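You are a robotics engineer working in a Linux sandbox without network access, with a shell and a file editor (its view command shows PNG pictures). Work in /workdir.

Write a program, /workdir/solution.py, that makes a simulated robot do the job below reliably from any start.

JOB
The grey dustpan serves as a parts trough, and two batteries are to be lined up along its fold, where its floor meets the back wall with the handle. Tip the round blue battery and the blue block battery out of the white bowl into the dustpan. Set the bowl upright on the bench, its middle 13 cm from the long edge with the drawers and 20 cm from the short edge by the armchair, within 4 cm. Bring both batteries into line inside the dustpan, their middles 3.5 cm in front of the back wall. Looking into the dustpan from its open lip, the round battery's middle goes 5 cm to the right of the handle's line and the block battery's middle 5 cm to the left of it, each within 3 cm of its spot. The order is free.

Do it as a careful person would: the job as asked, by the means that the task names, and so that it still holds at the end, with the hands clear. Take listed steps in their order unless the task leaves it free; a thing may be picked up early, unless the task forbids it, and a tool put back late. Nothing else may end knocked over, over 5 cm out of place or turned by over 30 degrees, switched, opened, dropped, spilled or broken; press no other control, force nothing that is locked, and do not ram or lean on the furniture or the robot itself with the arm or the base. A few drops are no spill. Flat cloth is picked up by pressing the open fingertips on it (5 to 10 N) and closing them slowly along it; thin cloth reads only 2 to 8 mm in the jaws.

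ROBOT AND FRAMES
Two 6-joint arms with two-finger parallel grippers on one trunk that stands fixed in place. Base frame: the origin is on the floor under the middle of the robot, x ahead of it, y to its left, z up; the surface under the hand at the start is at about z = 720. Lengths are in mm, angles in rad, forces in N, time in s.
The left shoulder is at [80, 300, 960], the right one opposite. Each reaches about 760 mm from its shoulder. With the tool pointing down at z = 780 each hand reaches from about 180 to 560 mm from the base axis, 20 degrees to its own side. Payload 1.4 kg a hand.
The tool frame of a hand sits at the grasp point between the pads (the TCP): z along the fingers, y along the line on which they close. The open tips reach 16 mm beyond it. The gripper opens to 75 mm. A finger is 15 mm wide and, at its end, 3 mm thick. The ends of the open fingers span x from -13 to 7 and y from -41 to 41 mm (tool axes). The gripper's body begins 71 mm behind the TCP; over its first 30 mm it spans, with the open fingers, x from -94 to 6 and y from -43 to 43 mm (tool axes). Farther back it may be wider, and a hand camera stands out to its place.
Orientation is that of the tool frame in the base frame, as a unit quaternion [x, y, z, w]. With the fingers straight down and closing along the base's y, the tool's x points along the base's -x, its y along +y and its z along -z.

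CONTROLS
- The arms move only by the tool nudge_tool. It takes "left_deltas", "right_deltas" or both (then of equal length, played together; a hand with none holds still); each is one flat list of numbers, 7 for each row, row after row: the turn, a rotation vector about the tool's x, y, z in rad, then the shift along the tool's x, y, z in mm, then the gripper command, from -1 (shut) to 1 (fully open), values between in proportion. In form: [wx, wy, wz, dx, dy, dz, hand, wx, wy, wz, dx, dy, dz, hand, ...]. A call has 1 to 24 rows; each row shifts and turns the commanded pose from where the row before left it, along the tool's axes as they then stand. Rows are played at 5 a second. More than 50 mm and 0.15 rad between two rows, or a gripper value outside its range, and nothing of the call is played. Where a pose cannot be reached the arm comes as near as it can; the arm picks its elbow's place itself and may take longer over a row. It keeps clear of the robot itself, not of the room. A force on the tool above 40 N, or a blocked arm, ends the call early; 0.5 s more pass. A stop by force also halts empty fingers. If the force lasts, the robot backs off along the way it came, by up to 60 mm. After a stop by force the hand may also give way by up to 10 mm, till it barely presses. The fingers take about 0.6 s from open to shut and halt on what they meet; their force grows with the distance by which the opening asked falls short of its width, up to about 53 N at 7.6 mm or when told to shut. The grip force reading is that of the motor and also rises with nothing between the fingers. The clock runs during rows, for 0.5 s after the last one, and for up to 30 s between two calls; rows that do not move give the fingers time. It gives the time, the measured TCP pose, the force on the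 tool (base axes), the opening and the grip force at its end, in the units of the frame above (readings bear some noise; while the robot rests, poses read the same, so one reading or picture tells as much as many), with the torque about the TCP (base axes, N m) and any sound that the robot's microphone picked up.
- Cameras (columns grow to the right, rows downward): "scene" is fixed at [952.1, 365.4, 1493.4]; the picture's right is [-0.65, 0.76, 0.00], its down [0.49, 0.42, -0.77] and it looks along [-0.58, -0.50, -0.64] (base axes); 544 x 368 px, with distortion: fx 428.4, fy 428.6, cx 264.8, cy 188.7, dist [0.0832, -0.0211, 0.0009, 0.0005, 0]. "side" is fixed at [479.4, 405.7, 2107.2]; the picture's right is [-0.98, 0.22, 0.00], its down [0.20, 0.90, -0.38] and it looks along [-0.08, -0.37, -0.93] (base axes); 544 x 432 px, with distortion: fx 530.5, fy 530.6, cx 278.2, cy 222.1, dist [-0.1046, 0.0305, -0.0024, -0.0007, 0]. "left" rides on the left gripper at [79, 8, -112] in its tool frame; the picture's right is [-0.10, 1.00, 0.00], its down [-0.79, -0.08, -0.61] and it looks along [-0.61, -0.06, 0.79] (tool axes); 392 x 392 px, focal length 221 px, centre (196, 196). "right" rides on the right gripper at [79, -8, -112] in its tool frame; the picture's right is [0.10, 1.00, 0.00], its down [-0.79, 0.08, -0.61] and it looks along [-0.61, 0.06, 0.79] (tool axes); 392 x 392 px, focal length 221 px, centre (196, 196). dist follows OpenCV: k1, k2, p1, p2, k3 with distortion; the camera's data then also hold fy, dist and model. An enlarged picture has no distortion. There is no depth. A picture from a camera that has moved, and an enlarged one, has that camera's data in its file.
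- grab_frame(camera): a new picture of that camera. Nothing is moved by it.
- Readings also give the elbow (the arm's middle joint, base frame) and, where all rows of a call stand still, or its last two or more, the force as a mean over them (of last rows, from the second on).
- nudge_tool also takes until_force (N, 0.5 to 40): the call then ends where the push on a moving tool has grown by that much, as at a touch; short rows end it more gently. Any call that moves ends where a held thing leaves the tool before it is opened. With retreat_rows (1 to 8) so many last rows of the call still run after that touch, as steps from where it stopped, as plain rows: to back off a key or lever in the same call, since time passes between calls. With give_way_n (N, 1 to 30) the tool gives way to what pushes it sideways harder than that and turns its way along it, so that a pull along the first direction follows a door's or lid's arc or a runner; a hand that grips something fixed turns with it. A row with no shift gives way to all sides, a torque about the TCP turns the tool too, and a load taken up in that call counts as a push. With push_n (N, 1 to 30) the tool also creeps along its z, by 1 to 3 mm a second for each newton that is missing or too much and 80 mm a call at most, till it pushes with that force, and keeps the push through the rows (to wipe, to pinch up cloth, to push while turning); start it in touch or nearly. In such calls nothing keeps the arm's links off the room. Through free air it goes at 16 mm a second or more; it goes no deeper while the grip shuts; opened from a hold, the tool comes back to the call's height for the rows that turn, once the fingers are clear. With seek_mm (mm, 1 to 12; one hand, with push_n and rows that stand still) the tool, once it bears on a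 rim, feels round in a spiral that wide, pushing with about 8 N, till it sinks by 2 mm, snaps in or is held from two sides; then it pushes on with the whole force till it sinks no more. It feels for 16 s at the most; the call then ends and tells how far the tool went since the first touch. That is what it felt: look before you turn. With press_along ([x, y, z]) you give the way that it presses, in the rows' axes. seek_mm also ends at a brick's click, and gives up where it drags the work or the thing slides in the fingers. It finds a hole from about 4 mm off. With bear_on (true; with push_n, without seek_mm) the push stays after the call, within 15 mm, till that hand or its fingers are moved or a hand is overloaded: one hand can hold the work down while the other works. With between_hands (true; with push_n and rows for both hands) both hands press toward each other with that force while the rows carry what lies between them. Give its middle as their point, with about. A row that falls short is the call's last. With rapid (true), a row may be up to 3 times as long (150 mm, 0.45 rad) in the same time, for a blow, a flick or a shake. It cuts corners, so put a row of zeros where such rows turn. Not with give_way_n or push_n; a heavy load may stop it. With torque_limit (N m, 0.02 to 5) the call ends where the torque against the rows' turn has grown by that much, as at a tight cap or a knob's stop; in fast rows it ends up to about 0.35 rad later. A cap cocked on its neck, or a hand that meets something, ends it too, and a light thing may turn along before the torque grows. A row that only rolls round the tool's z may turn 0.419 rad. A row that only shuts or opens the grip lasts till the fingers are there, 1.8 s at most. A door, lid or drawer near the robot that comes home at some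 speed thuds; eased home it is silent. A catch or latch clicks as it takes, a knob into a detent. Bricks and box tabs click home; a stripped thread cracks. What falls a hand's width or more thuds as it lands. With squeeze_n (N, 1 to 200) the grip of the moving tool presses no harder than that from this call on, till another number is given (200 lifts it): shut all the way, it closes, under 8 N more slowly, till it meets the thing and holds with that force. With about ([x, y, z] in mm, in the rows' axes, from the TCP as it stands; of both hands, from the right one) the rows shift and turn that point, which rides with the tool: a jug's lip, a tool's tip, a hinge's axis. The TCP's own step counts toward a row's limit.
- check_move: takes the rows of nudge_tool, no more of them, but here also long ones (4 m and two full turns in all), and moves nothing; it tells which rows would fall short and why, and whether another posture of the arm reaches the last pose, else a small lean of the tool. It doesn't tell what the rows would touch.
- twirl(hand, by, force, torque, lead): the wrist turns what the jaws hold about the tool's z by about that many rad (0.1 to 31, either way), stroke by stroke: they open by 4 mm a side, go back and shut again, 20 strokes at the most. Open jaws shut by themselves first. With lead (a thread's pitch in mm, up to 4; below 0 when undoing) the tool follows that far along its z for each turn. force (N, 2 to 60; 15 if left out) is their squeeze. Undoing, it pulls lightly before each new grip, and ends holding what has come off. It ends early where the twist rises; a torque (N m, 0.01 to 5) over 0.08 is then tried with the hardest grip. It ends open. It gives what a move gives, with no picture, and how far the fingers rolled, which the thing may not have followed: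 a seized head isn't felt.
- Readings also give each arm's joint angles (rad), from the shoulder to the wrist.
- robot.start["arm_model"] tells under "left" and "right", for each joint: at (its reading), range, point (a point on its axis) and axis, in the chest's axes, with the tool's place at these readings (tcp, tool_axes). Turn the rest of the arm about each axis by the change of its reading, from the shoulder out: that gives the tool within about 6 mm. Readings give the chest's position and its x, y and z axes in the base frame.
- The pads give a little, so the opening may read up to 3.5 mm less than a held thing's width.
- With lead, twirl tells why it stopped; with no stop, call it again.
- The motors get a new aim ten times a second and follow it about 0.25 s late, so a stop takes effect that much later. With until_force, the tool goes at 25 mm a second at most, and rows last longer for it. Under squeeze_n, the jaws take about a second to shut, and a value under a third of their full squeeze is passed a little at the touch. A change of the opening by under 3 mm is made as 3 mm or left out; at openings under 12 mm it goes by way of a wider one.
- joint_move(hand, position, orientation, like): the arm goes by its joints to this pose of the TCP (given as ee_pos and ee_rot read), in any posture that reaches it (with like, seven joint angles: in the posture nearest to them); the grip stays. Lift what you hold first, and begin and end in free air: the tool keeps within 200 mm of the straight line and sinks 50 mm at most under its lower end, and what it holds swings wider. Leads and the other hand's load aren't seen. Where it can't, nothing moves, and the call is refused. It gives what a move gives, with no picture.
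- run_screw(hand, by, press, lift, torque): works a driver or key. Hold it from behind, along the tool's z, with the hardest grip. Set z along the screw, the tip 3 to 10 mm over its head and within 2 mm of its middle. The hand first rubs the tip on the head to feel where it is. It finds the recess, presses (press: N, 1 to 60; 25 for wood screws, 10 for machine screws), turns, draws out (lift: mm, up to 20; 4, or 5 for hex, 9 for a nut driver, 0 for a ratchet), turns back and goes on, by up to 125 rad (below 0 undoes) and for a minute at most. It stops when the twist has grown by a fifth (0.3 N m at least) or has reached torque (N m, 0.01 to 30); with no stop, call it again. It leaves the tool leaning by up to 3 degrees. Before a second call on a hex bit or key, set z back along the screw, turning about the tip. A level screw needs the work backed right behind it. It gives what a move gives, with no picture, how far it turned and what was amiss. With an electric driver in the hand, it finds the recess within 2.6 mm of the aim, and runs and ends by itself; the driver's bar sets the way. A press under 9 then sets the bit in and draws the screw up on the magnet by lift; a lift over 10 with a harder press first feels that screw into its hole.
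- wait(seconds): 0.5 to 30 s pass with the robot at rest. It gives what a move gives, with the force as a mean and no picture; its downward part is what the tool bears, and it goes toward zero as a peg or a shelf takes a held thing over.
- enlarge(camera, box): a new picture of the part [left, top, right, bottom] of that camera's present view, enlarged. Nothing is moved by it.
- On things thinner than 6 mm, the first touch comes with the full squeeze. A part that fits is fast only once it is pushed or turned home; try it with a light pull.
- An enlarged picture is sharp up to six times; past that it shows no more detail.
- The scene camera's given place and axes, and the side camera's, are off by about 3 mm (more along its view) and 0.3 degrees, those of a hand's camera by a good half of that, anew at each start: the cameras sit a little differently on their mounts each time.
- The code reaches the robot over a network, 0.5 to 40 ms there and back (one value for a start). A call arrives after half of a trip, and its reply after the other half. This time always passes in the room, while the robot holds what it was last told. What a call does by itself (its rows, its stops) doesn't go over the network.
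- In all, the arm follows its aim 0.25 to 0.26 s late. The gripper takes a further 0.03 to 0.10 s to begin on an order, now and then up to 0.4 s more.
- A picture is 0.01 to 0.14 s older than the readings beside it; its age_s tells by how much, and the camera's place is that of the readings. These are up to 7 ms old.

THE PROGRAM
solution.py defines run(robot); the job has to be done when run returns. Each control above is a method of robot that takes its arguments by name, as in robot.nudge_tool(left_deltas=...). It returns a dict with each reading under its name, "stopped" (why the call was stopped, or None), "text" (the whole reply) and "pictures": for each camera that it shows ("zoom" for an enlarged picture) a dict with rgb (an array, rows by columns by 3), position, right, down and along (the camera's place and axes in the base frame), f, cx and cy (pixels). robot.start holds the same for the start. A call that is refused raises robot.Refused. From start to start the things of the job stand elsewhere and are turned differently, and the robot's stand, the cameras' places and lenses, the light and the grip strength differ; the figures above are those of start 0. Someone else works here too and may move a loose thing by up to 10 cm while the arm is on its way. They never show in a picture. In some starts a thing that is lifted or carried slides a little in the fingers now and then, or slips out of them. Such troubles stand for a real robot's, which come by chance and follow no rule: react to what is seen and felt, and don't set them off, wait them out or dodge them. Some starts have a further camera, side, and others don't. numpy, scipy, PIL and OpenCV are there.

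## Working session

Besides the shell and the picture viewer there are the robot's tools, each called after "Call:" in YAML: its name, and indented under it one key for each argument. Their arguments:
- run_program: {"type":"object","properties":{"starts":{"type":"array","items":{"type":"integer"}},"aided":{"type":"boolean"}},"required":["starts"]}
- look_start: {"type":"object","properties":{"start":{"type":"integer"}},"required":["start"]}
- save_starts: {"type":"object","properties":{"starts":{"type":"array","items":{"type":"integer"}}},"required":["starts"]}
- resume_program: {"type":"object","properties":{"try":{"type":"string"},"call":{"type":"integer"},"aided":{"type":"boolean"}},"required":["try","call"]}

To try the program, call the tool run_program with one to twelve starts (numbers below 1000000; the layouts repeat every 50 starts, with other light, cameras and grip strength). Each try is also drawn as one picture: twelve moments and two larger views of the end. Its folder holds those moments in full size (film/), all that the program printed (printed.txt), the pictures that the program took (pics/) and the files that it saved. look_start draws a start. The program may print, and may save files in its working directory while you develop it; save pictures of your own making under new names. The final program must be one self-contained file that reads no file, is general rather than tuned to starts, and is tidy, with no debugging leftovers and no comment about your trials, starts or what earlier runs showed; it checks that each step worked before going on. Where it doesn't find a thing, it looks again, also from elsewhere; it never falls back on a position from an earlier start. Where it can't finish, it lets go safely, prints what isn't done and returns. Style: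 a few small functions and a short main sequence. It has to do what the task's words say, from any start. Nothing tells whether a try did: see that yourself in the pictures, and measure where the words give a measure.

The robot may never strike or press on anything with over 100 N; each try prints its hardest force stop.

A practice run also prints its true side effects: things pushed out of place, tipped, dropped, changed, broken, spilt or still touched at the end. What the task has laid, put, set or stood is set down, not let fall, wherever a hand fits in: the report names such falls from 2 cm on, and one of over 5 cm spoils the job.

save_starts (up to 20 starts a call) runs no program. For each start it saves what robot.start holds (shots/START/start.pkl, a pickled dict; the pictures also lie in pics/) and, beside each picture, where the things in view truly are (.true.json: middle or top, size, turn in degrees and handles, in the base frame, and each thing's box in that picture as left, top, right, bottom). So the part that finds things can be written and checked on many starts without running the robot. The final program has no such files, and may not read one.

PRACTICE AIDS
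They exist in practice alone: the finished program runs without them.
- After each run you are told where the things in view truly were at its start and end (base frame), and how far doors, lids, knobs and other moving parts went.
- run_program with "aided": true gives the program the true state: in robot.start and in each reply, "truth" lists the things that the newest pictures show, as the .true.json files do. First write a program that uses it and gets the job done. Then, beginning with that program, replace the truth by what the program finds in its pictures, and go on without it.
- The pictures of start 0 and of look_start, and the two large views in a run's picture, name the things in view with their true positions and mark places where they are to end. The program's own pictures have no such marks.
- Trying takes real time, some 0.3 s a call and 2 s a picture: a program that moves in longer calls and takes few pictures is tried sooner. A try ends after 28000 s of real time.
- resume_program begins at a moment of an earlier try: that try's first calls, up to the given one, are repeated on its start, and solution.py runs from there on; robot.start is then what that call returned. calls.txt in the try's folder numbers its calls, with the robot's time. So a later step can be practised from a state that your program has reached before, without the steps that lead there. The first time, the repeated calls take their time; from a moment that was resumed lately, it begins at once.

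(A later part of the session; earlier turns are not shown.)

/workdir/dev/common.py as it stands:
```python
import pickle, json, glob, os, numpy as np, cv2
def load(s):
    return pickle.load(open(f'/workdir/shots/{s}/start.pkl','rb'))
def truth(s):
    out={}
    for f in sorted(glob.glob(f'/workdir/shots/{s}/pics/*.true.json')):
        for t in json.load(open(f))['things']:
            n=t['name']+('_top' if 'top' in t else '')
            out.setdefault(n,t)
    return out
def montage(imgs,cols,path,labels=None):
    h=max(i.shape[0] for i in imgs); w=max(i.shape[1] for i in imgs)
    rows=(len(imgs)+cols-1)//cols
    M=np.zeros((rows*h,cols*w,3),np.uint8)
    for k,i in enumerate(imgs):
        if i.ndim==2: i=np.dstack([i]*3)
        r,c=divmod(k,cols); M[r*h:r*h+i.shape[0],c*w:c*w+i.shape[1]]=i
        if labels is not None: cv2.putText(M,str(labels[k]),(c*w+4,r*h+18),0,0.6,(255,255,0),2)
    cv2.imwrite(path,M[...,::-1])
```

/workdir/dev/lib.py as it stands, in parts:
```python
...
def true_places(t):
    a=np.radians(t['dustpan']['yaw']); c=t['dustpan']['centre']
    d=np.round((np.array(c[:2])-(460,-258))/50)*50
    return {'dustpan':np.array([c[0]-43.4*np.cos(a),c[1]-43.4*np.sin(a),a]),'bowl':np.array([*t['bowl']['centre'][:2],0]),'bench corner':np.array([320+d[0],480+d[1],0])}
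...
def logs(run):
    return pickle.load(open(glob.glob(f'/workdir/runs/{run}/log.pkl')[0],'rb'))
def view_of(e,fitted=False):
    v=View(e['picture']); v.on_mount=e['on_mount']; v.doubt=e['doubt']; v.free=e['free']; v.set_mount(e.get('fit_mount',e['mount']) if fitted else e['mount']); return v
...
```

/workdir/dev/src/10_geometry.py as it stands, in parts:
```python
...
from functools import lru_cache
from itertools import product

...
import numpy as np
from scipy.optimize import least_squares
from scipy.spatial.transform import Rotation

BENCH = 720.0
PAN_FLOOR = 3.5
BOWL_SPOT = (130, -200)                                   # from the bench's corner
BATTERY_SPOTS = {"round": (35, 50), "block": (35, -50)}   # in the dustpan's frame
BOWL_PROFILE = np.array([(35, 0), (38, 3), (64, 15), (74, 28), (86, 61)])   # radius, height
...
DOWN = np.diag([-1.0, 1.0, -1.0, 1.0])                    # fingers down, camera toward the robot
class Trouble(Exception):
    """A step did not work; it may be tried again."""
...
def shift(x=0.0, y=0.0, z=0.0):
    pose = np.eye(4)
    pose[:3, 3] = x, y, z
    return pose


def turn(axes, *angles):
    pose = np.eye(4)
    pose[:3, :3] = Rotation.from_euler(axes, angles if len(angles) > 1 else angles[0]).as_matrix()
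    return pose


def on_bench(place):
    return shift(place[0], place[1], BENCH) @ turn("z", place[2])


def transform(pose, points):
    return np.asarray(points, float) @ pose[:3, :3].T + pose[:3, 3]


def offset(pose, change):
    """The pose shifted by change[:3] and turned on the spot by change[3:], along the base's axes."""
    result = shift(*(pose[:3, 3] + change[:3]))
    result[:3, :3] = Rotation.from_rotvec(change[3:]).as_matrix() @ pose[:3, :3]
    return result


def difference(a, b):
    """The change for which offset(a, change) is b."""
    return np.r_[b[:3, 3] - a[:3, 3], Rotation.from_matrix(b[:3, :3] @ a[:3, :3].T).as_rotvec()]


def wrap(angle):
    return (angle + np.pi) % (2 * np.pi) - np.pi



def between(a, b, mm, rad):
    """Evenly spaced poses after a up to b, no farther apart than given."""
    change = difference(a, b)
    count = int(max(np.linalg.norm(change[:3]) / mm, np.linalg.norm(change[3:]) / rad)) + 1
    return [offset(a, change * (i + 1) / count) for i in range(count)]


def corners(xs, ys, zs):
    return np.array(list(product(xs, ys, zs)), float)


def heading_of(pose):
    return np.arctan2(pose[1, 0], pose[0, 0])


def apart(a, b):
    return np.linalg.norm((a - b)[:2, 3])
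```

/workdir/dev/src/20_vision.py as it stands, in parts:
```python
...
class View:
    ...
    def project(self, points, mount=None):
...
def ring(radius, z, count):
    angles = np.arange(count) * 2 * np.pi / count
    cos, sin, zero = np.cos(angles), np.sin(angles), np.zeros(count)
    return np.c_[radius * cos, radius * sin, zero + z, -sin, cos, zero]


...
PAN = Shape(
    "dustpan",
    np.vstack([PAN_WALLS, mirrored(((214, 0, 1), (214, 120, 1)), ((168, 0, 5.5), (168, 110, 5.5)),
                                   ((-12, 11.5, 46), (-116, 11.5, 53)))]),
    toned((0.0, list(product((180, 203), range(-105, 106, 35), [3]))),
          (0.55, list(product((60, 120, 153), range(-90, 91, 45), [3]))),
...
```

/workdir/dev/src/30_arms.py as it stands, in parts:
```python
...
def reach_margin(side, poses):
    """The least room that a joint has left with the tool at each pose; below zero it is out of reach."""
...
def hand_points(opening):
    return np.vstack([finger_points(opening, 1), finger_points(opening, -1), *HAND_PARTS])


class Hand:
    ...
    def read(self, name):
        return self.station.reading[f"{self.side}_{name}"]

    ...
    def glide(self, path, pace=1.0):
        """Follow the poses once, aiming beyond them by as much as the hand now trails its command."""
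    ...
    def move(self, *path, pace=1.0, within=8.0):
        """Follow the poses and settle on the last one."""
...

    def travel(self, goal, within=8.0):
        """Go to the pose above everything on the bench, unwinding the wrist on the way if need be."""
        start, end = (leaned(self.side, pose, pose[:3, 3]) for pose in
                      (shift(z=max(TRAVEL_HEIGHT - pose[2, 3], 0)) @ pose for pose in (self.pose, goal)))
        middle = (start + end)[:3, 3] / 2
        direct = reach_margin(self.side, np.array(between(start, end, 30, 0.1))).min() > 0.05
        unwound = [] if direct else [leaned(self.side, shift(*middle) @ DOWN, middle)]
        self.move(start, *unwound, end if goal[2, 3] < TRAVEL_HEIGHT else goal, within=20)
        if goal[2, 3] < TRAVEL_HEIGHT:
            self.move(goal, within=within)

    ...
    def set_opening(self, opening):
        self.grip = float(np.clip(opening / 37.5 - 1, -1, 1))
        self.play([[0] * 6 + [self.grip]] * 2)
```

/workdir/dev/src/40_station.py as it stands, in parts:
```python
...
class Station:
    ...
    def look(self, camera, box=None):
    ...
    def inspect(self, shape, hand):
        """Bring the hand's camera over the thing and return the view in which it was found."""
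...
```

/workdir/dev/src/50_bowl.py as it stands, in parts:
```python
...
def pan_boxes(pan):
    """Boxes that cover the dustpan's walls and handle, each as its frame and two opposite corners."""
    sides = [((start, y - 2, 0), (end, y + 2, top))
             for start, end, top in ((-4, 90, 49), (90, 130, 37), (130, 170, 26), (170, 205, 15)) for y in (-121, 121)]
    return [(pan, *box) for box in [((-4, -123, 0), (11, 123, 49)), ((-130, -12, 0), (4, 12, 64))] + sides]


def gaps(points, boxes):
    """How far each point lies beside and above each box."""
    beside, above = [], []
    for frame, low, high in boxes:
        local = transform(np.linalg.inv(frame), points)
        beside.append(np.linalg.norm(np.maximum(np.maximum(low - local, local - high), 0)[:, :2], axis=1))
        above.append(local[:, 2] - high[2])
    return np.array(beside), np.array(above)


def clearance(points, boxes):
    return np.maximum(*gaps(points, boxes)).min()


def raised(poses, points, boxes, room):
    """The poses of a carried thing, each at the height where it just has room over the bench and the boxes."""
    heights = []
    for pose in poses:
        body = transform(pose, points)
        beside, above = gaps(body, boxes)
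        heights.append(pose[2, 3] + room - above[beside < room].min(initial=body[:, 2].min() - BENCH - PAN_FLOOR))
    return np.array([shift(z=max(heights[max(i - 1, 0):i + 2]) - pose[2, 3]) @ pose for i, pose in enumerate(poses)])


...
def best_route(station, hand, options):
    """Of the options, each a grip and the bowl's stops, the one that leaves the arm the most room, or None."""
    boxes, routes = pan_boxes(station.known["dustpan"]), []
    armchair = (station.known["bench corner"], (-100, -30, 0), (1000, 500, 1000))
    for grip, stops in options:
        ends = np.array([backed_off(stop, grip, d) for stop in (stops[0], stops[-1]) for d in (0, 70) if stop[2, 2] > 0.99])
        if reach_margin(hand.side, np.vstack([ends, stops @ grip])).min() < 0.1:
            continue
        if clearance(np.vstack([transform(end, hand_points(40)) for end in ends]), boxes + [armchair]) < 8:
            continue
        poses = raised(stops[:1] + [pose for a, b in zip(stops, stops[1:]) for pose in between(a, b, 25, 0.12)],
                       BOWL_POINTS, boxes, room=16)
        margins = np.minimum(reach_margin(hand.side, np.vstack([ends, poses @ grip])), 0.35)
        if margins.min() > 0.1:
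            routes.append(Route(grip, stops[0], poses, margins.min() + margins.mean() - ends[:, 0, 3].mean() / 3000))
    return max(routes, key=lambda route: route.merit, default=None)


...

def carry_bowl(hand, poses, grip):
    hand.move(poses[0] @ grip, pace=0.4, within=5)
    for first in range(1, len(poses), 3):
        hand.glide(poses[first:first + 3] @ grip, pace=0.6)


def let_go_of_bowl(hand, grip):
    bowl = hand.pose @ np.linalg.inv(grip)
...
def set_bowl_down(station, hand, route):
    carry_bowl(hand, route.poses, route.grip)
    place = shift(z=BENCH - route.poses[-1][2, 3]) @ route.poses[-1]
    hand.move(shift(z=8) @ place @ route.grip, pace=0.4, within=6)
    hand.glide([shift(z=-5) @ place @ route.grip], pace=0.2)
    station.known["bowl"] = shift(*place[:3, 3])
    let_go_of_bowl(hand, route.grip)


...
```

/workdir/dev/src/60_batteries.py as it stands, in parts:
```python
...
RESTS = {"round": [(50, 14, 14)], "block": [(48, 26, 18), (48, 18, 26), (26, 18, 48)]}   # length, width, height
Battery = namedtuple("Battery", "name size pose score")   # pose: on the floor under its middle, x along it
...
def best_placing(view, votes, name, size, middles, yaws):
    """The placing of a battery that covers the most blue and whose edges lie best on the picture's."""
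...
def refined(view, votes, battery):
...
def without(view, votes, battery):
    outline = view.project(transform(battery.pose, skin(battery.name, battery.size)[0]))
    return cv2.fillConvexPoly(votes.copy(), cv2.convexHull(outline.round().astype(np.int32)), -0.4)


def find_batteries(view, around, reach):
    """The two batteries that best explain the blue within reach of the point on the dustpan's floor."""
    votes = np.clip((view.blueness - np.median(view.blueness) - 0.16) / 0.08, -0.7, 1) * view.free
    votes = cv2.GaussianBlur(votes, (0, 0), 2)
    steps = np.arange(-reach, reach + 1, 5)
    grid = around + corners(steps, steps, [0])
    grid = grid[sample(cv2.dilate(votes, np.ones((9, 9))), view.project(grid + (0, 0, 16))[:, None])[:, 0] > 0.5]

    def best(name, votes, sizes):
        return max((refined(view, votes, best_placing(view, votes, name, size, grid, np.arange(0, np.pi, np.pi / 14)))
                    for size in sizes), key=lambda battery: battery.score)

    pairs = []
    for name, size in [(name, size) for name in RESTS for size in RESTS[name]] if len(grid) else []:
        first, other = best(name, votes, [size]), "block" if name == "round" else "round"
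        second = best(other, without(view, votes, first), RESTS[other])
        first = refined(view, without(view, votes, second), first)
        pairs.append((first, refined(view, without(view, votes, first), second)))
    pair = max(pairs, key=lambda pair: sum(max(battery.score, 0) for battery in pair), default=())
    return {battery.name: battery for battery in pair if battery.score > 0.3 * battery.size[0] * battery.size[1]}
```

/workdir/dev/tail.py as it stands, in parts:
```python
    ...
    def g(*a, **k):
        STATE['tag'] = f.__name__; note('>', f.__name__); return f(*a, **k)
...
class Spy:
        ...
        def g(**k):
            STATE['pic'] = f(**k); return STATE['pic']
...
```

View /workdir/dev/a.png

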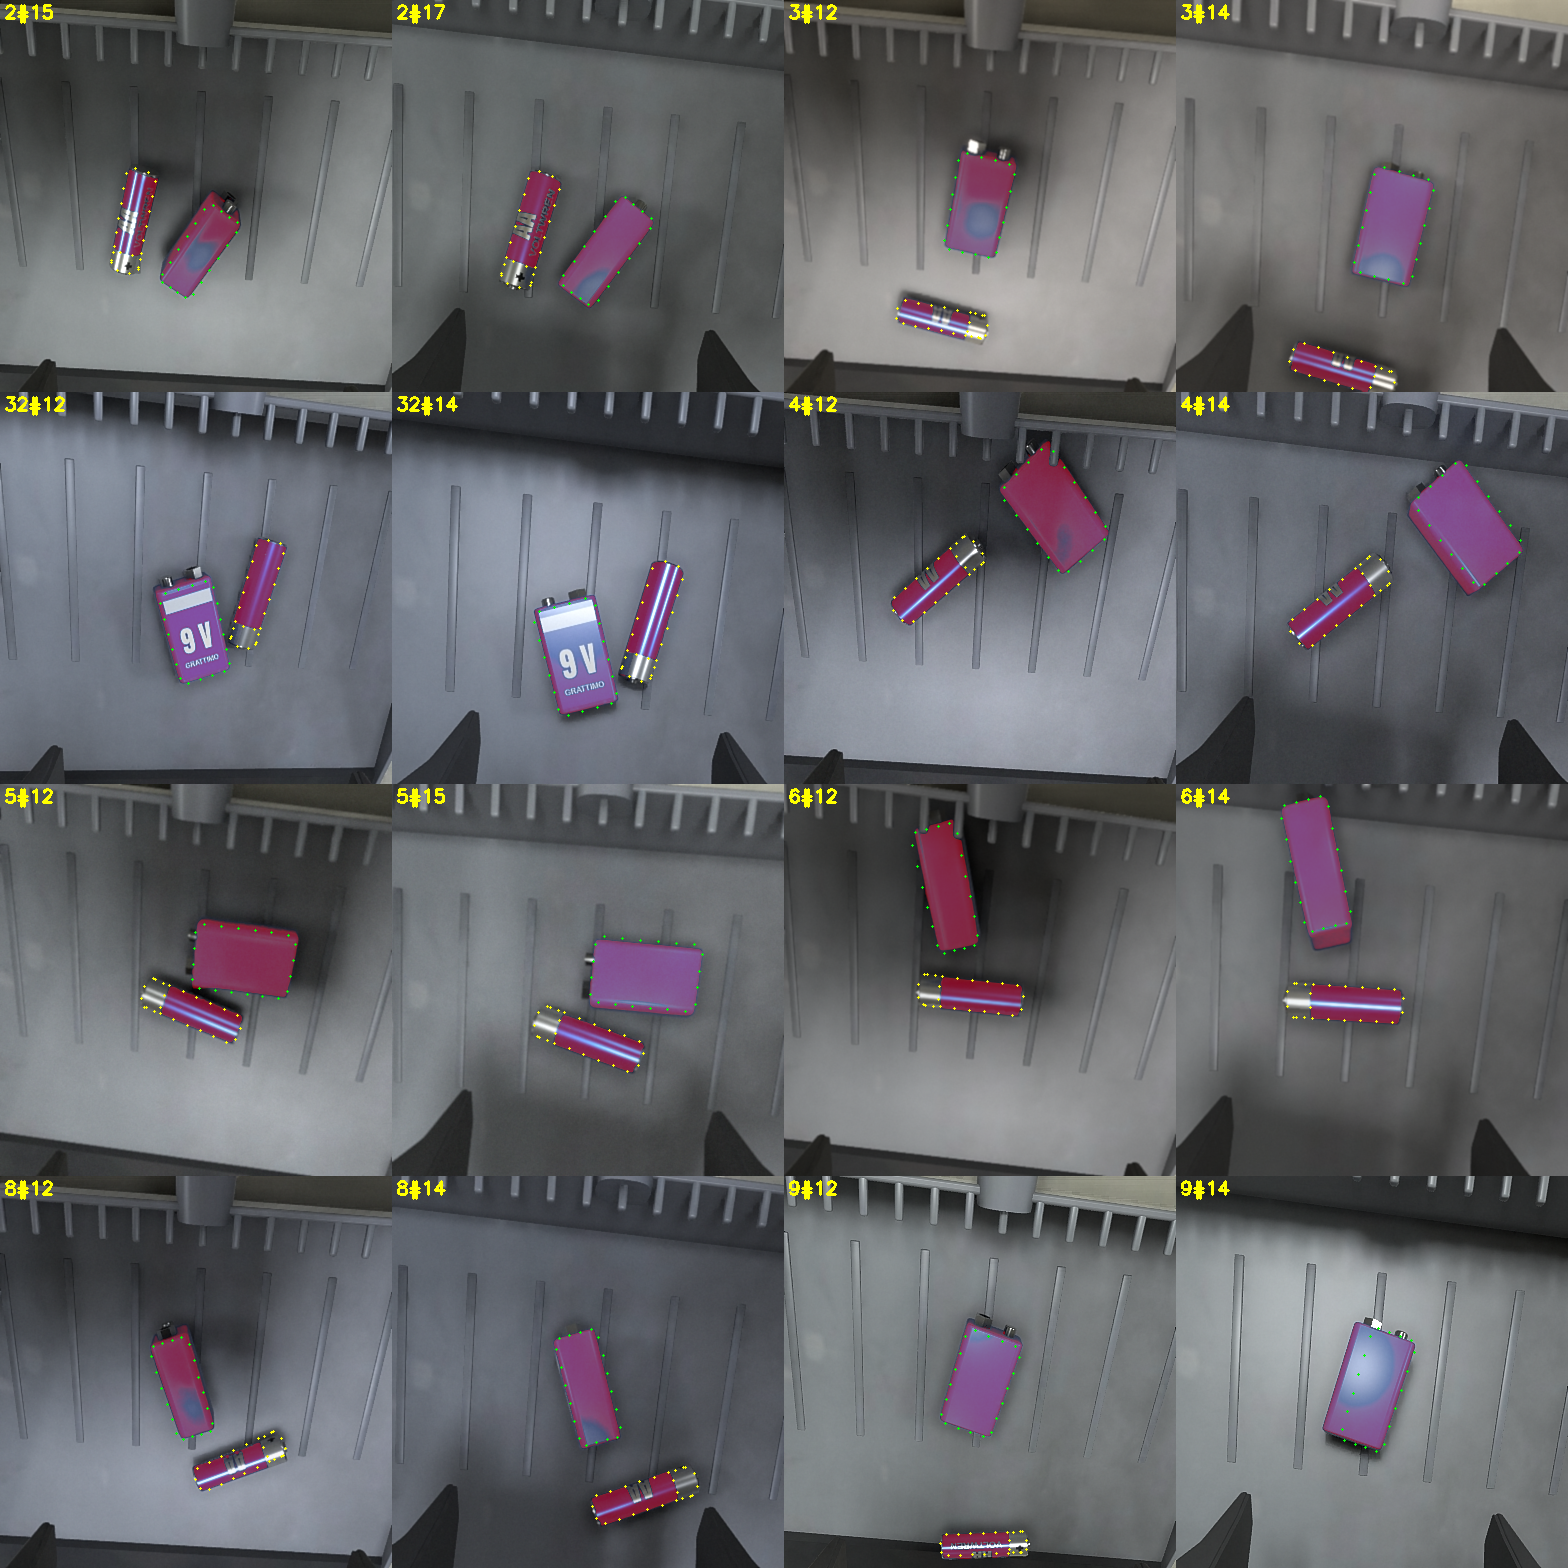

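```bash
cd /workdir/dev && python3 - <<'EOF'
import re
def sub(path, a, b, n=1):
    s=open(path).read(); assert a in s, (path,a); open(path,'w').write(s.replace(a,b,n))
sub('src/10_geometry.py','''def wrap(angle):
    return (angle + np.pi) % (2 * np.pi) - np.pi



''','')
sub('src/10_geometry.py','''def corners(xs''','''def through(stops):
    return stops[:1] + [pose for a, b in zip(stops, stops[1:]) for pose in between(a, b, 25, 0.12)]


def corners(xs''')
sub('src/10_geometry.py','from scipy.optimize import least_squares\n','from scipy.ndimage import binary_fill_holes\n')
sub('src/10_geometry.py','BATTERY_SPOTS = {"round": (35, 50), "block": (35, -50)}','BATTERY_SPOTS = {"round": (35, 50), "block": (35, -50)}')
sub('src/50_bowl.py','''    return [(pan, *box) for box in [((-4, -123, 0), (11, 123, 49)), ((-130, -12, 0), (4, 12, 64))] + sides]


def gaps(points, boxes):
    """How far each point lies beside and above each box."""
    beside, above = [], []
    for frame, low, high in boxes:
        local = transform(np.linalg.inv(frame), points)
        beside.append(np.linalg.norm(np.maximum(np.maximum(low - local, local - high), 0)[:, :2], axis=1))
        above.append(local[:, 2] - high[2])
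    return np.array(beside), np.array(above)


def clearance(points, boxes):
    return np.maximum(*gaps(points, boxes)).min()
''','''    wall, comb, handle = ((-4, -123, 0), (0, 123, 49)), ((0, -123, 42), (11, 123, 49)), ((-130, -12, 38), (4, 12, 64))
    return [(pan, *box) for box in [wall, comb, handle] + sides]


def gaps(points, boxes):
    """How far each point lies outside each box, along each of the box's axes."""
    frames, lows, highs = (np.array(part) for part in zip(*boxes))
    local = (points - frames[:, None, :3, 3]) @ frames[:, :3, :3]
    return np.maximum(lows[:, None] - local, local - highs[:, None])


def clearance(points, boxes):
    """The least distance from the points to the boxes; below zero a point lies inside one."""
    outside = gaps(points, boxes)
    return (np.linalg.norm(np.maximum(outside, 0), axis=2) + np.minimum(outside.max(2), 0)).min()
''')
sub('src/50_bowl.py','''    heights = []
    for pose in poses:
        body = transform(pose, points)
        beside, above = gaps(body, boxes)
        heights.append(pose[2, 3] + room - above[beside < room].min(initial=body[:, 2].min() - BENCH - PAN_FLOOR))
''','''    tops, heights = np.array([[frame[2, 3] + high[2]] for frame, _, high in boxes]), []
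    for pose in poses:
        body = transform(pose, points)
        over = np.linalg.norm(np.maximum(gaps(body, boxes)[..., :2], 0), axis=2) < room
        heights.append(pose[2, 3] + room - (body[:, 2] - np.where(over, tops, BENCH + PAN_FLOOR)).min())
''')
sub('src/50_bowl.py','''        poses = raised(stops[:1] + [pose for a, b in zip(stops, stops[1:]) for pose in between(a, b, 25, 0.12)],
                       BOWL_POINTS, boxes, room=16)''','''        poses = raised(through(stops), BOWL_POINTS, boxes, room=16)''')
sub('src/50_bowl.py','''def carry_bowl(hand, poses, grip):
    hand.move(poses[0] @ grip, pace=0.4, within=5)
    for first in range(1, len(poses), 3):
        hand.glide(poses[first:first + 3] @ grip, pace=0.6)


''','')
sub('src/50_bowl.py','carry_bowl(hand, route.poses, route.grip)','hand.carry(route.poses @ route.grip)',2)
sub('src/30_arms.py','''    def travel(self''','''    def carry(self, path):
        """Lift what is held to the first pose and follow the others slowly, making up for the sag on the way."""
        self.move(path[0], pace=0.4, within=5)
        for first in range(1, len(path), 3):
            self.glide(path[first:first + 3], pace=0.6)

    def touch_down(self, pose):
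        """Sink onto the pose in small steps until the hand stops sinking, then take the pressure off."""
        self.move(shift(z=22) @ pose, pace=0.5, within=4)
        self.glide([shift(z=10) @ pose], pace=0.3)
        heights = [np.inf, np.inf, self.pose[2, 3]]
        while heights[-3] - heights[-1] > 2 and heights[-1] > pose[2, 3] - 15:
            self.glide([offset(self.pose, np.r_[difference(self.pose, pose)[:2] / 2, -3, 0, 0, 0])])
            heights.append(self.pose[2, 3])
        self.glide([shift(z=5) @ self.pose])

    def travel(self''')
sub('src/60_batteries.py','''def find_batteries(view, around, reach):
    """The two batteries that best explain the blue within reach of the point on the dustpan's floor."""
    votes = np.clip((view.blueness - np.median(view.blueness) - 0.16) / 0.08, -0.7, 1) * view.free
    votes = cv2.GaussianBlur(votes, (0, 0), 2)
''','''def blue_votes(view):
    """For each pixel, how much it speaks for a battery's skin; print and highlights within the blue count too."""
    votes = np.clip((view.blueness - np.median(view.blueness) - 0.16) / 0.08, -0.7, 1)
    votes = np.where(binary_fill_holes(votes > 0), np.maximum(votes, 0.6), votes)
    return cv2.GaussianBlur(votes * view.free, (0, 0), 2)


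def convincing(battery):
    return battery.score > 0.3 * battery.size[0] * battery.size[1]


def find_batteries(view, around, reach):
    """The two batteries that best explain the blue within reach of the point on the dustpan's floor."""
    votes = blue_votes(view)
''')
sub('src/60_batteries.py','if battery.score > 0.3 * battery.size[0] * battery.size[1]}','if convincing(battery)}')
EOF
cat > src/70_lineup.py <<'EOF'


def close_up(station, hand, view, middle, radius):
    """An enlarged view of all that lies within the radius of the point."""
    pixels = view.project(middle + ring(radius, 0, 12)[:, :3])
    size = len(view.free)
    half = min(np.ptp(pixels, axis=0).max(), size) / 2
    centre = np.clip((pixels.min(0) + pixels.max(0)) / 2, half, size - half)
    return station.look(hand.side, np.r_[centre - half, centre + half].astype(int).tolist())


def locate_batteries(station, hand):
    """Both batteries, looked for in the dustpan and then on the bench around it."""
    for reach in (125, 220):
        view = station.inspect(PAN, hand)
        middle = transform(station.known["dustpan"], (95, 0, PAN_FLOOR))
        batteries = find_batteries(close_up(station, hand, view, middle, reach), middle, reach)
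        if len(batteries) == 2:
            return batteries
    raise Trouble("a battery is not to be seen")


# ---------------------------------------------------------------- moving the batteries

HOVER = shift(z=-60)                                      # the hand before and after a grip, in the tool's frame
Transfer = namedtuple("Transfer", "battery other grip width opening goal room merit")


def battery_box(battery):
    half = np.array(battery.size) / 2
    return battery.pose, half * (-1, -1, 0), half * (1, 1, 2)


def battery_spot(pan, name):
    return pan @ shift(*BATTERY_SPOTS[name], PAN_FLOOR) @ turn("z", np.pi / 2)


def in_line(pan, battery):
    spot = battery_spot(pan, battery.name)
    return apart(spot, battery.pose) < 12 and abs(spot[:3, 0] @ battery.pose[:3, 0]) > 0.9


def battery_grips(battery):
    """Ways to hold the battery: the tool's pose in its frame, the width held, the opening before and a merit."""
    for quarter, lean, slide, play in product(range(4), (0, 0.4, -0.3), (0, -0.25, 0.25), (20, 11)):
        length, width = np.roll(battery.size[:2], quarter).tolist()
        grip = turn("z", quarter * np.pi / 2) @ shift(slide * (length - 8), 0, 7) @ turn("y", lean) @ shift(z=10) @ DOWN
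        yield grip, width, width + play, 0.15 * play - 3 * abs(lean) - 4 * abs(slide)


def battery_goals(pan, battery):
    """Places to put the battery, with their merits: its spot, or the open floor, where it can be gripped anew."""
    spot = battery_spot(pan, battery.name)
    yield from ((spot @ turn("z", yaw), 5) for yaw in (0, np.pi))
    for (x, y), quarter in product(((90, 50), (90, -50), (125, 0)), range(4)):
        goal = pan @ shift(x, y, PAN_FLOOR) @ turn("z", quarter * np.pi / 2)
        if apart(goal, battery.pose) > 15:
            yield goal, quarter % 2 - apart(goal, spot) / 50


def hand_room(hand, pose, openings, boxes):
    """The room that the hand has on its way down to the pose, in mm up to 7; less where the arm is strained."""
    poses = np.array([pose @ shift(z=z) for z in (0, -20, -40, -60)])
    strain = min(reach_margin(hand.side, poses).min() - 0.2, 0)
    if strain < -0.15:
        return -np.inf
    points = np.vstack([transform(each, hand_points(openings[0])) for each in poses] + [transform(pose, hand_points(openings[1]))])
    return min(clearance(points, boxes), 7) + 20 * strain


def battery_outline(battery):
    _, low, high = battery_box(battery)
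    return corners(*np.linspace(low, high, 4).T)


def transfers(hand, pan, battery, other):
    """All ways to move the battery on, judged by the room at both ends."""
    boxes = pan_boxes(pan) + [battery_box(other)]
    goals = [(goal, merit) for goal, merit in battery_goals(pan, battery)
             if clearance(transform(goal, battery_outline(battery)), boxes[-1:]) > 8]
    for grip, width, opening, grip_merit in battery_grips(battery):
        room = hand_room(hand, battery.pose @ grip, (opening, width), boxes)
        for goal, goal_merit in goals if room > -8 else []:
            goal_room = hand_room(hand, goal @ grip, (width + 12, width), boxes)
            if goal_room > 3:
                yield Transfer(battery, other, grip, width, opening, goal, room, room + goal_room / 2 + grip_merit + goal_merit)


def battery_path(hand, pan, transfer):
    """The lowest clear way for the hand: out from the back wall, across and in again. None if there is none."""
    battery, paths = transfer.battery, []
    points = np.vstack([battery_outline(battery), transform(transfer.grip, hand_points(transfer.width))])
    at_start = clearance(transform(battery.pose, points), pan_boxes(pan))
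    for depth in (45, 70, 105, 140):
        ends = battery.pose, transfer.goal
        outs = [shift(*pan[:3, 0] * max(depth - (np.linalg.inv(pan) @ end)[0, 3], 0)) @ end for end in ends]
        poses = raised(through([ends[0], *outs, ends[1]]), points, [battery_box(transfer.other)], room=10)
        swept = np.vstack([transform(pose, points) for pose in poses])
        if reach_margin(hand.side, poses @ transfer.grip).min() > 0.05 and clearance(swept, pan_boxes(pan)) > min(at_start - 3, 6):
            paths.append(poses @ transfer.grip)
    return min(paths, key=lambda path: (path[:, 2, 3] - path[:, 2, 3].min() + 2).sum(), default=None)


def best_transfer(hand, pan, batteries):
    options = [transfer for battery, other in permutations(batteries.values()) if not in_line(pan, battery)
               for transfer in transfers(hand, pan, battery, other)]
    for transfer in sorted(options, key=lambda transfer: -transfer.merit):
        path = battery_path(hand, pan, transfer)
        if path is not None:
            return transfer, path
    raise Trouble("there is no room to grip a battery")


def take_battery(station, hand, transfer):
    """Grip the battery after a second look from close by. Returns how far all seems to have moved since the first."""
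    battery, pan = transfer.battery, station.known["dustpan"]
    hand.set_opening(transfer.opening)
    hand.travel(battery.pose @ transfer.grip @ HOVER, within=5)
    view = station.spot(PAN, hand.side) or station.look(hand.side)
    change = station.known["dustpan"] @ np.linalg.inv(pan)
    expected = change @ battery.pose
    view = close_up(station, hand, view, expected[:3, 3], 55)
    votes = without(view, blue_votes(view), transfer.other._replace(pose=change @ transfer.other.pose))
    steps = np.arange(-15, 16, 3)
    seen = refined(view, votes, best_placing(view, votes, battery.name, battery.size, expected[:3, 3] + corners(steps, steps, [0]),
                                             heading_of(expected) + np.arange(-0.2, 0.21, 0.1)))
    if not convincing(seen) or apart(seen.pose, battery.pose) > 25:
        raise Trouble(f"the {battery.name} battery is no longer where it was")
    pick = seen.pose @ turn("z", np.pi * (seen.pose[:3, 0] @ expected[:3, 0] < 0)) @ transfer.grip
    hand.move(pick @ HOVER, within=4)
    hand.move(pick @ shift(z=-30), pace=0.5)
    hand.touch_down(pick)
    hand.set_opening(0)
    if hand.read("width") < 8:
        raise Trouble(f"the fingers missed the {battery.name} battery")
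    return change


def let_go_of_battery(hand):
    hand.set_opening(hand.read("width") + 13)
    hand.move(hand.pose @ HOVER, pace=0.5, within=20)


def line_up(station):
    hand = station.hands["right"]
    batteries, pan = locate_batteries(station, hand), station.known["dustpan"]
    if all(in_line(pan, battery) for battery in batteries.values()):
        return True
    transfer, path = best_transfer(hand, pan, batteries)
    change = take_battery(station, hand, transfer)
    hand.carry(change @ path)
    hand.touch_down(change @ transfer.goal @ transfer.grip)
    let_go_of_battery(hand)
    return False
EOF
sed -i 's/from itertools import product/from itertools import permutations, product/' src/10_geometry.py
python3 t10.py 009 | cut -c1-150 | tail -8
cat > t11.py <<'EOF'
# offline: planner on logged and random battery placings
from lib import *
import time,types
rng=np.random.default_rng(int(sys.argv[1])); hand=types.SimpleNamespace(side='right'); N=int(sys.argv[2]); t0=time.time(); n=0
for k in range(N):
    s=rng.integers(40); pan=on_bench(true_places(truth(s))['dustpan'])
    while True:
        B={}
        for name in RESTS:
            size=RESTS[name][rng.integers(2) if name=='block' else 0]
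            B[name]=Battery(name,size,pan@shift(rng.uniform(7,110),rng.normal(0,30),PAN_FLOOR)@turn('z',rng.uniform(0,np.pi)),1)
        a,b=B.values()
        if min(clearance(transform(x.pose,battery_outline(x)),pan_boxes(pan)+[battery_box(y)]) for x,y in((a,b),(b,a)))>0 and apart(a.pose,b.pose)<55: break
    o=[str((np.linalg.inv(pan)@x.pose)[:2,3].round()) for x in B.values()]
    for step in range(7):
        if all(in_line(pan,x) for x in B.values()): break
        try: t,path=best_transfer(hand,pan,B)
        except Trouble as e: o.append('NONE'); break
        n+=1; B[t.battery.name]=t.battery._replace(pose=t.goal); g=np.linalg.inv(pan)@t.goal
        o.append('%s w%d o%d room%.0f ->%d,%d h%.0f'%(t.battery.name[0],t.width,t.opening,t.room,round(g[0,3]),round(g[1,3]),path[:,2,3].max()-740))
    print(s,' | '.join(o))
print((time.time()-t0)/n)
EOF
grep -n "def truth" -A6 common.py; python3 t11.py 0 30
```

```text
009_start5 15 round (50, 14, 14) d=[2.5 2.2] dz=-0 s=571 block (48, 26, 18) d=[2.4 4. ] dz=0 s=1351
009_start6 12 round (50, 14, 14) d=[-1.5 -1.7] dz=-0 s=585 block (48, 18, 26) d=[ 1.5 -1.7] dz=-0 s=875
009_start6 14 round (50, 14, 14) d=[-3.5  1.2] dz=-0 s=581 block (48, 18, 26) d=[-2.5  0.9] dz=-0 s=1042
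009_start8 12 round (50, 14, 14) d=[ 0.  -1.2] dz=-0 s=321 block (48, 18, 26) d=[ 3.6 -0.3] dz=-0 s=819
009_start8 14 round (50, 14, 14) d=[-1.3  0.1] dz=-0 s=442 block (48, 18, 26) d=[-0.6  0.6] dz=-0 s=929
009_start9 12 round (50, 14, 14) d=[-1.1 -0.2] dz=-2 s=360 block (48, 26, 18) d=[ 0.8 -0.2] dz=0 s=1351
009_start9 14 round (50, 14, 14) d=[-96.5 -17.2] dz=-2 s=228 block (48, 18, 26) d=[1.8 4.4] dz=4 s=560
0.37141211330890656
4:def truth(s):
5-    out={}
6-    for f in sorted(glob.glob(f'/workdir/shots/{s}/pics/*.true.json')):
7-        for t in json.load(open(f))['things']:
8-            n=t['name']+('_top' if 'top' in t else '')
9-            out.setdefault(n,t)
10-    return out
34 [66. 45.] | [42.  8.] | r w14 o34 room7 ->90,50 h28 | b w26 o46 room7 ->90,-50 h10 | r w50 o70 room7 ->35,50 h10 | b w48 o68 room7 ->35,-50 h10
10 [ 49. -35.] | [67. 10.] | b w26 o46 room7 ->125,0 h24 | r w14 o34 room7 ->90,50 h10 | r w50 o70 room7 ->35,50 h24 | b w48 o68 room7 ->35,-50 h10
35 [31. 15.] | [63. 26.] | b w18 o38 room6 ->90,-50 h24 | b w48 o68 room7 ->35,-50 h11 | r w14 o34 room7 ->90,50 h10 | r w50 o70 room7 ->35,50 h10
10 [ 46. -36.] | [ 87. -16.] | r w50 o70 room7 ->35,50 h28 | b w48 o68 room7 ->35,-50 h10
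39 [80. 24.] | [ 89. -25.] | b w18 o38 room7 ->90,-50 h24 | b w48 o68 room7 ->35,-50 h10 | r w50 o70 room6 ->35,50 h10
12 [ 15. -30.] | [ 67. -43.] | b w18 o38 room7 ->90,-50 h11 | b w48 o68 room7 ->125,0 h10 | b w48 o68 room7 ->90,-50 h10 | b w48 o68 room7 ->125,0 h10 | b w48 o68 room7 ->90,-50 h10 | b w48 o68 room7 ->125,0 h10 | b w48 o68 room7 ->90,-50 h10
16 [27. 37.] | [57.  5.] | b w18 o38 room7 ->90,50 h24 | b w48 o68 room7 ->35,-50 h10 | r w50 o70 room7 ->35,50 h11
7 [41. 20.] | [ 44. -33.] | r w50 o70 room7 ->35,50 h11 | b w18 o38 room7 ->90,-50 h10 | b w48 o68 room7 ->35,-50 h10
14 [60. 13.] | [98. -9.] | b w48 o68 room5 ->35,-50 h24 | r w50 o61 room5 ->35,50 h12
26 [106.  64.] | [108.  35.] | r w50 o70 room7 ->35,50 h36 | b w48 o68 room7 ->35,-50 h10
22 [80. 32.] | [45. 32.] | b w48 o68 room7 ->35,-50 h24 | r w50 o70 room7 ->35,50 h10
2 [47. 17.] | [99. 13.] | b w48 o68 room5 ->35,-50 h24 | r w14 o34 room7 ->90,50 h10 | r w50 o70 room7 ->35,50 h10
7 [ 51. -10.] | [104.   4.] | b w26 o46 room7 ->90,-50 h24 | r w14 o34 room7 ->90,50 h11 | r w50 o70 room7 ->35,50 h10 | b w48 o68 room7 ->35,-50 h10
35 [59. 13.] | [22.  4.] | r w14 o25 room4 ->90,50 h28 | r w50 o70 room7 ->125,0 h10 | r w50 o70 room7 ->90,50 h10 | r w50 o70 room7 ->125,0 h10 | r w50 o70 room7 ->90,50 h10 | r w50 o70 room7 ->125,0 h10 | r w50 o70 room7 ->90,50 h10
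22 [ 99. -11.] | [ 80. -37.] | b w48 o68 room7 ->35,-50 h24 | r w50 o70 room7 ->35,50 h10
19 [34. -3.] | [ 75. -31.] | b w48 o68 room7 ->90,-50 h24 | b w48 o68 room7 ->125,0 h10 | b w48 o68 room7 ->90,-50 h10 | b w48 o68 room7 ->125,0 h10 | b w48 o68 room7 ->90,-50 h10 | b w48 o68 room7 ->125,0 h10 | b w48 o68 room7 ->90,-50 h10
27 [ 32. -36.] | [30.  3.] | r w14 o34 room-2 ->90,50 h36 | r w50 o70 room7 ->125,0 h10 | r w50 o70 room7 ->90,50 h10 | r w50 o70 room7 ->125,0 h10 | r w50 o70 room7 ->90,50 h10 | r w50 o70 room7 ->125,0 h10 | r w50 o70 room7 ->90,50 h10
18 [ 32. -21.] | [ 69. -10.] | r w50 o70 room5 ->35,50 h28 | b w48 o68 room7 ->35,-50 h10
35 [ 37. -16.] | [54. 29.] | b w26 o46 room7 ->90,-50 h11 | b w48 o68 room7 ->125,0 h16 | r w14 o34 room7 ->90,50 h10 | r w50 o70 room7 ->35,50 h24 | b w48 o68 room7 ->35,-50 h10
20 [94. -8.] | [ 55. -36.] | r w50 o70 room7 ->35,50 h10 | b w48 o68 room4 ->35,-50 h10
6 [99. 51.] | [87.  7.] | r w50 o70 room7 ->35,50 h29 | b w48 o68 room7 ->35,-50 h10
7 [72. -0.] | [ 71. -28.] | b w48 o68 room6 ->35,-50 h25 | r w14 o34 room7 ->90,50 h10 | r w50 o70 room7 ->35,50 h10
20 [86. 36.] | [49.  8.] | r w14 o34 room7 ->125,0 h10 | r w14 o34 room7 ->90,50 h10 | b w18 o38 room7 ->90,-50 h11 | r w50 o70 room7 ->35,50 h10 | b w48 o68 room7 ->35,-50 h11
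26 [86.  6.] | [47. -6.] | r w50 o70 room7 ->35,50 h28 | b w26 o46 room7 ->90,-50 h11 | b w48 o68 room5 ->35,-50 h10
6 [95.  9.] | [ 72. -34.] | b w48 o68 room7 ->35,-50 h13 | r w50 o70 room7 ->35,50 h10
28 [ 78. -28.] | [92. 17.] | r w50 o70 room7 ->35,50 h36 | b w48 o68 room7 ->35,-50 h10
8 [ 43. -22.] | [ 95. -23.] | r w14 o34 room7 ->90,50 h28 | b w48 o68 room7 ->35,-50 h10 | r w50 o70 room7 ->35,50 h10
22 [50.  6.] | [ 61. -29.] | b w18 o38 room7 ->90,-50 h24 | b w48 o68 room7 ->35,-50 h12 | r w14 o34 room6 ->90,50 h10 | r w50 o70 room7 ->35,50 h10
4 [70. -1.] | [ 33. -20.] | r w50 o70 room7 ->35,50 h10 | b w48 o59 room7 ->35,-50 h10
15 [ 68. -10.] | [ 18. -23.] | r w50 o70 room7 ->35,50 h10 | b w48 o59 room7 ->35,-50 h11
1.4669667540244686
```

```bash
cd /workdir/dev && cat > t12.py <<'EOF'
from lib import *
ims=[];lab=[]
for r,i in (('009_start9',14),('009_start32',14),('009_start32',12),('009_start3',12)):
    e=logs(r)[i]; v=view_of(e); rgb=cv2.GaussianBlur(v.picture['rgb'].astype(np.float32),(0,0),.8)
    S=rgb[...,0]+rgb[...,2]+12; ex=(v.blueness-np.median(v.blueness))*S
    ims+= [v.picture['rgb'], cv2.applyColorMap(np.clip(ex*3+64,0,255).astype(np.uint8),cv2.COLORMAP_JET)[...,::-1].copy()]; lab+=[r,'']
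    print(r,np.percentile(ex,[1,50,90,93]).round())
    if r.endswith('9'): print(rgb[150:270:10,190].astype(int).tolist(), ex[200,160:230:4].round())
montage(ims,4,'a.png',lab)
EOF
python3 t12.py
```

```text
009_start9 [-2. -0.  2.  3.]
[[90, 113, 159], [126, 146, 188], [150, 166, 202], [167, 183, 217], [175, 190, 221], [166, 182, 214], [148, 164, 200], [120, 139, 181], [96, 117, 167], [81, 102, 157], [68, 92, 149], [60, 87, 147]] [ 5. 73. 60. 40. 39. 38. 39. 39. 40. 42. 45. 49. 54. 60. 64. 67. 74. 52.]
009_start32 [-6.  0.  3.  4.]
009_start32 [-17.  -0.   3.   3.]
009_start3 [-13.   0.   3.   3.]
```

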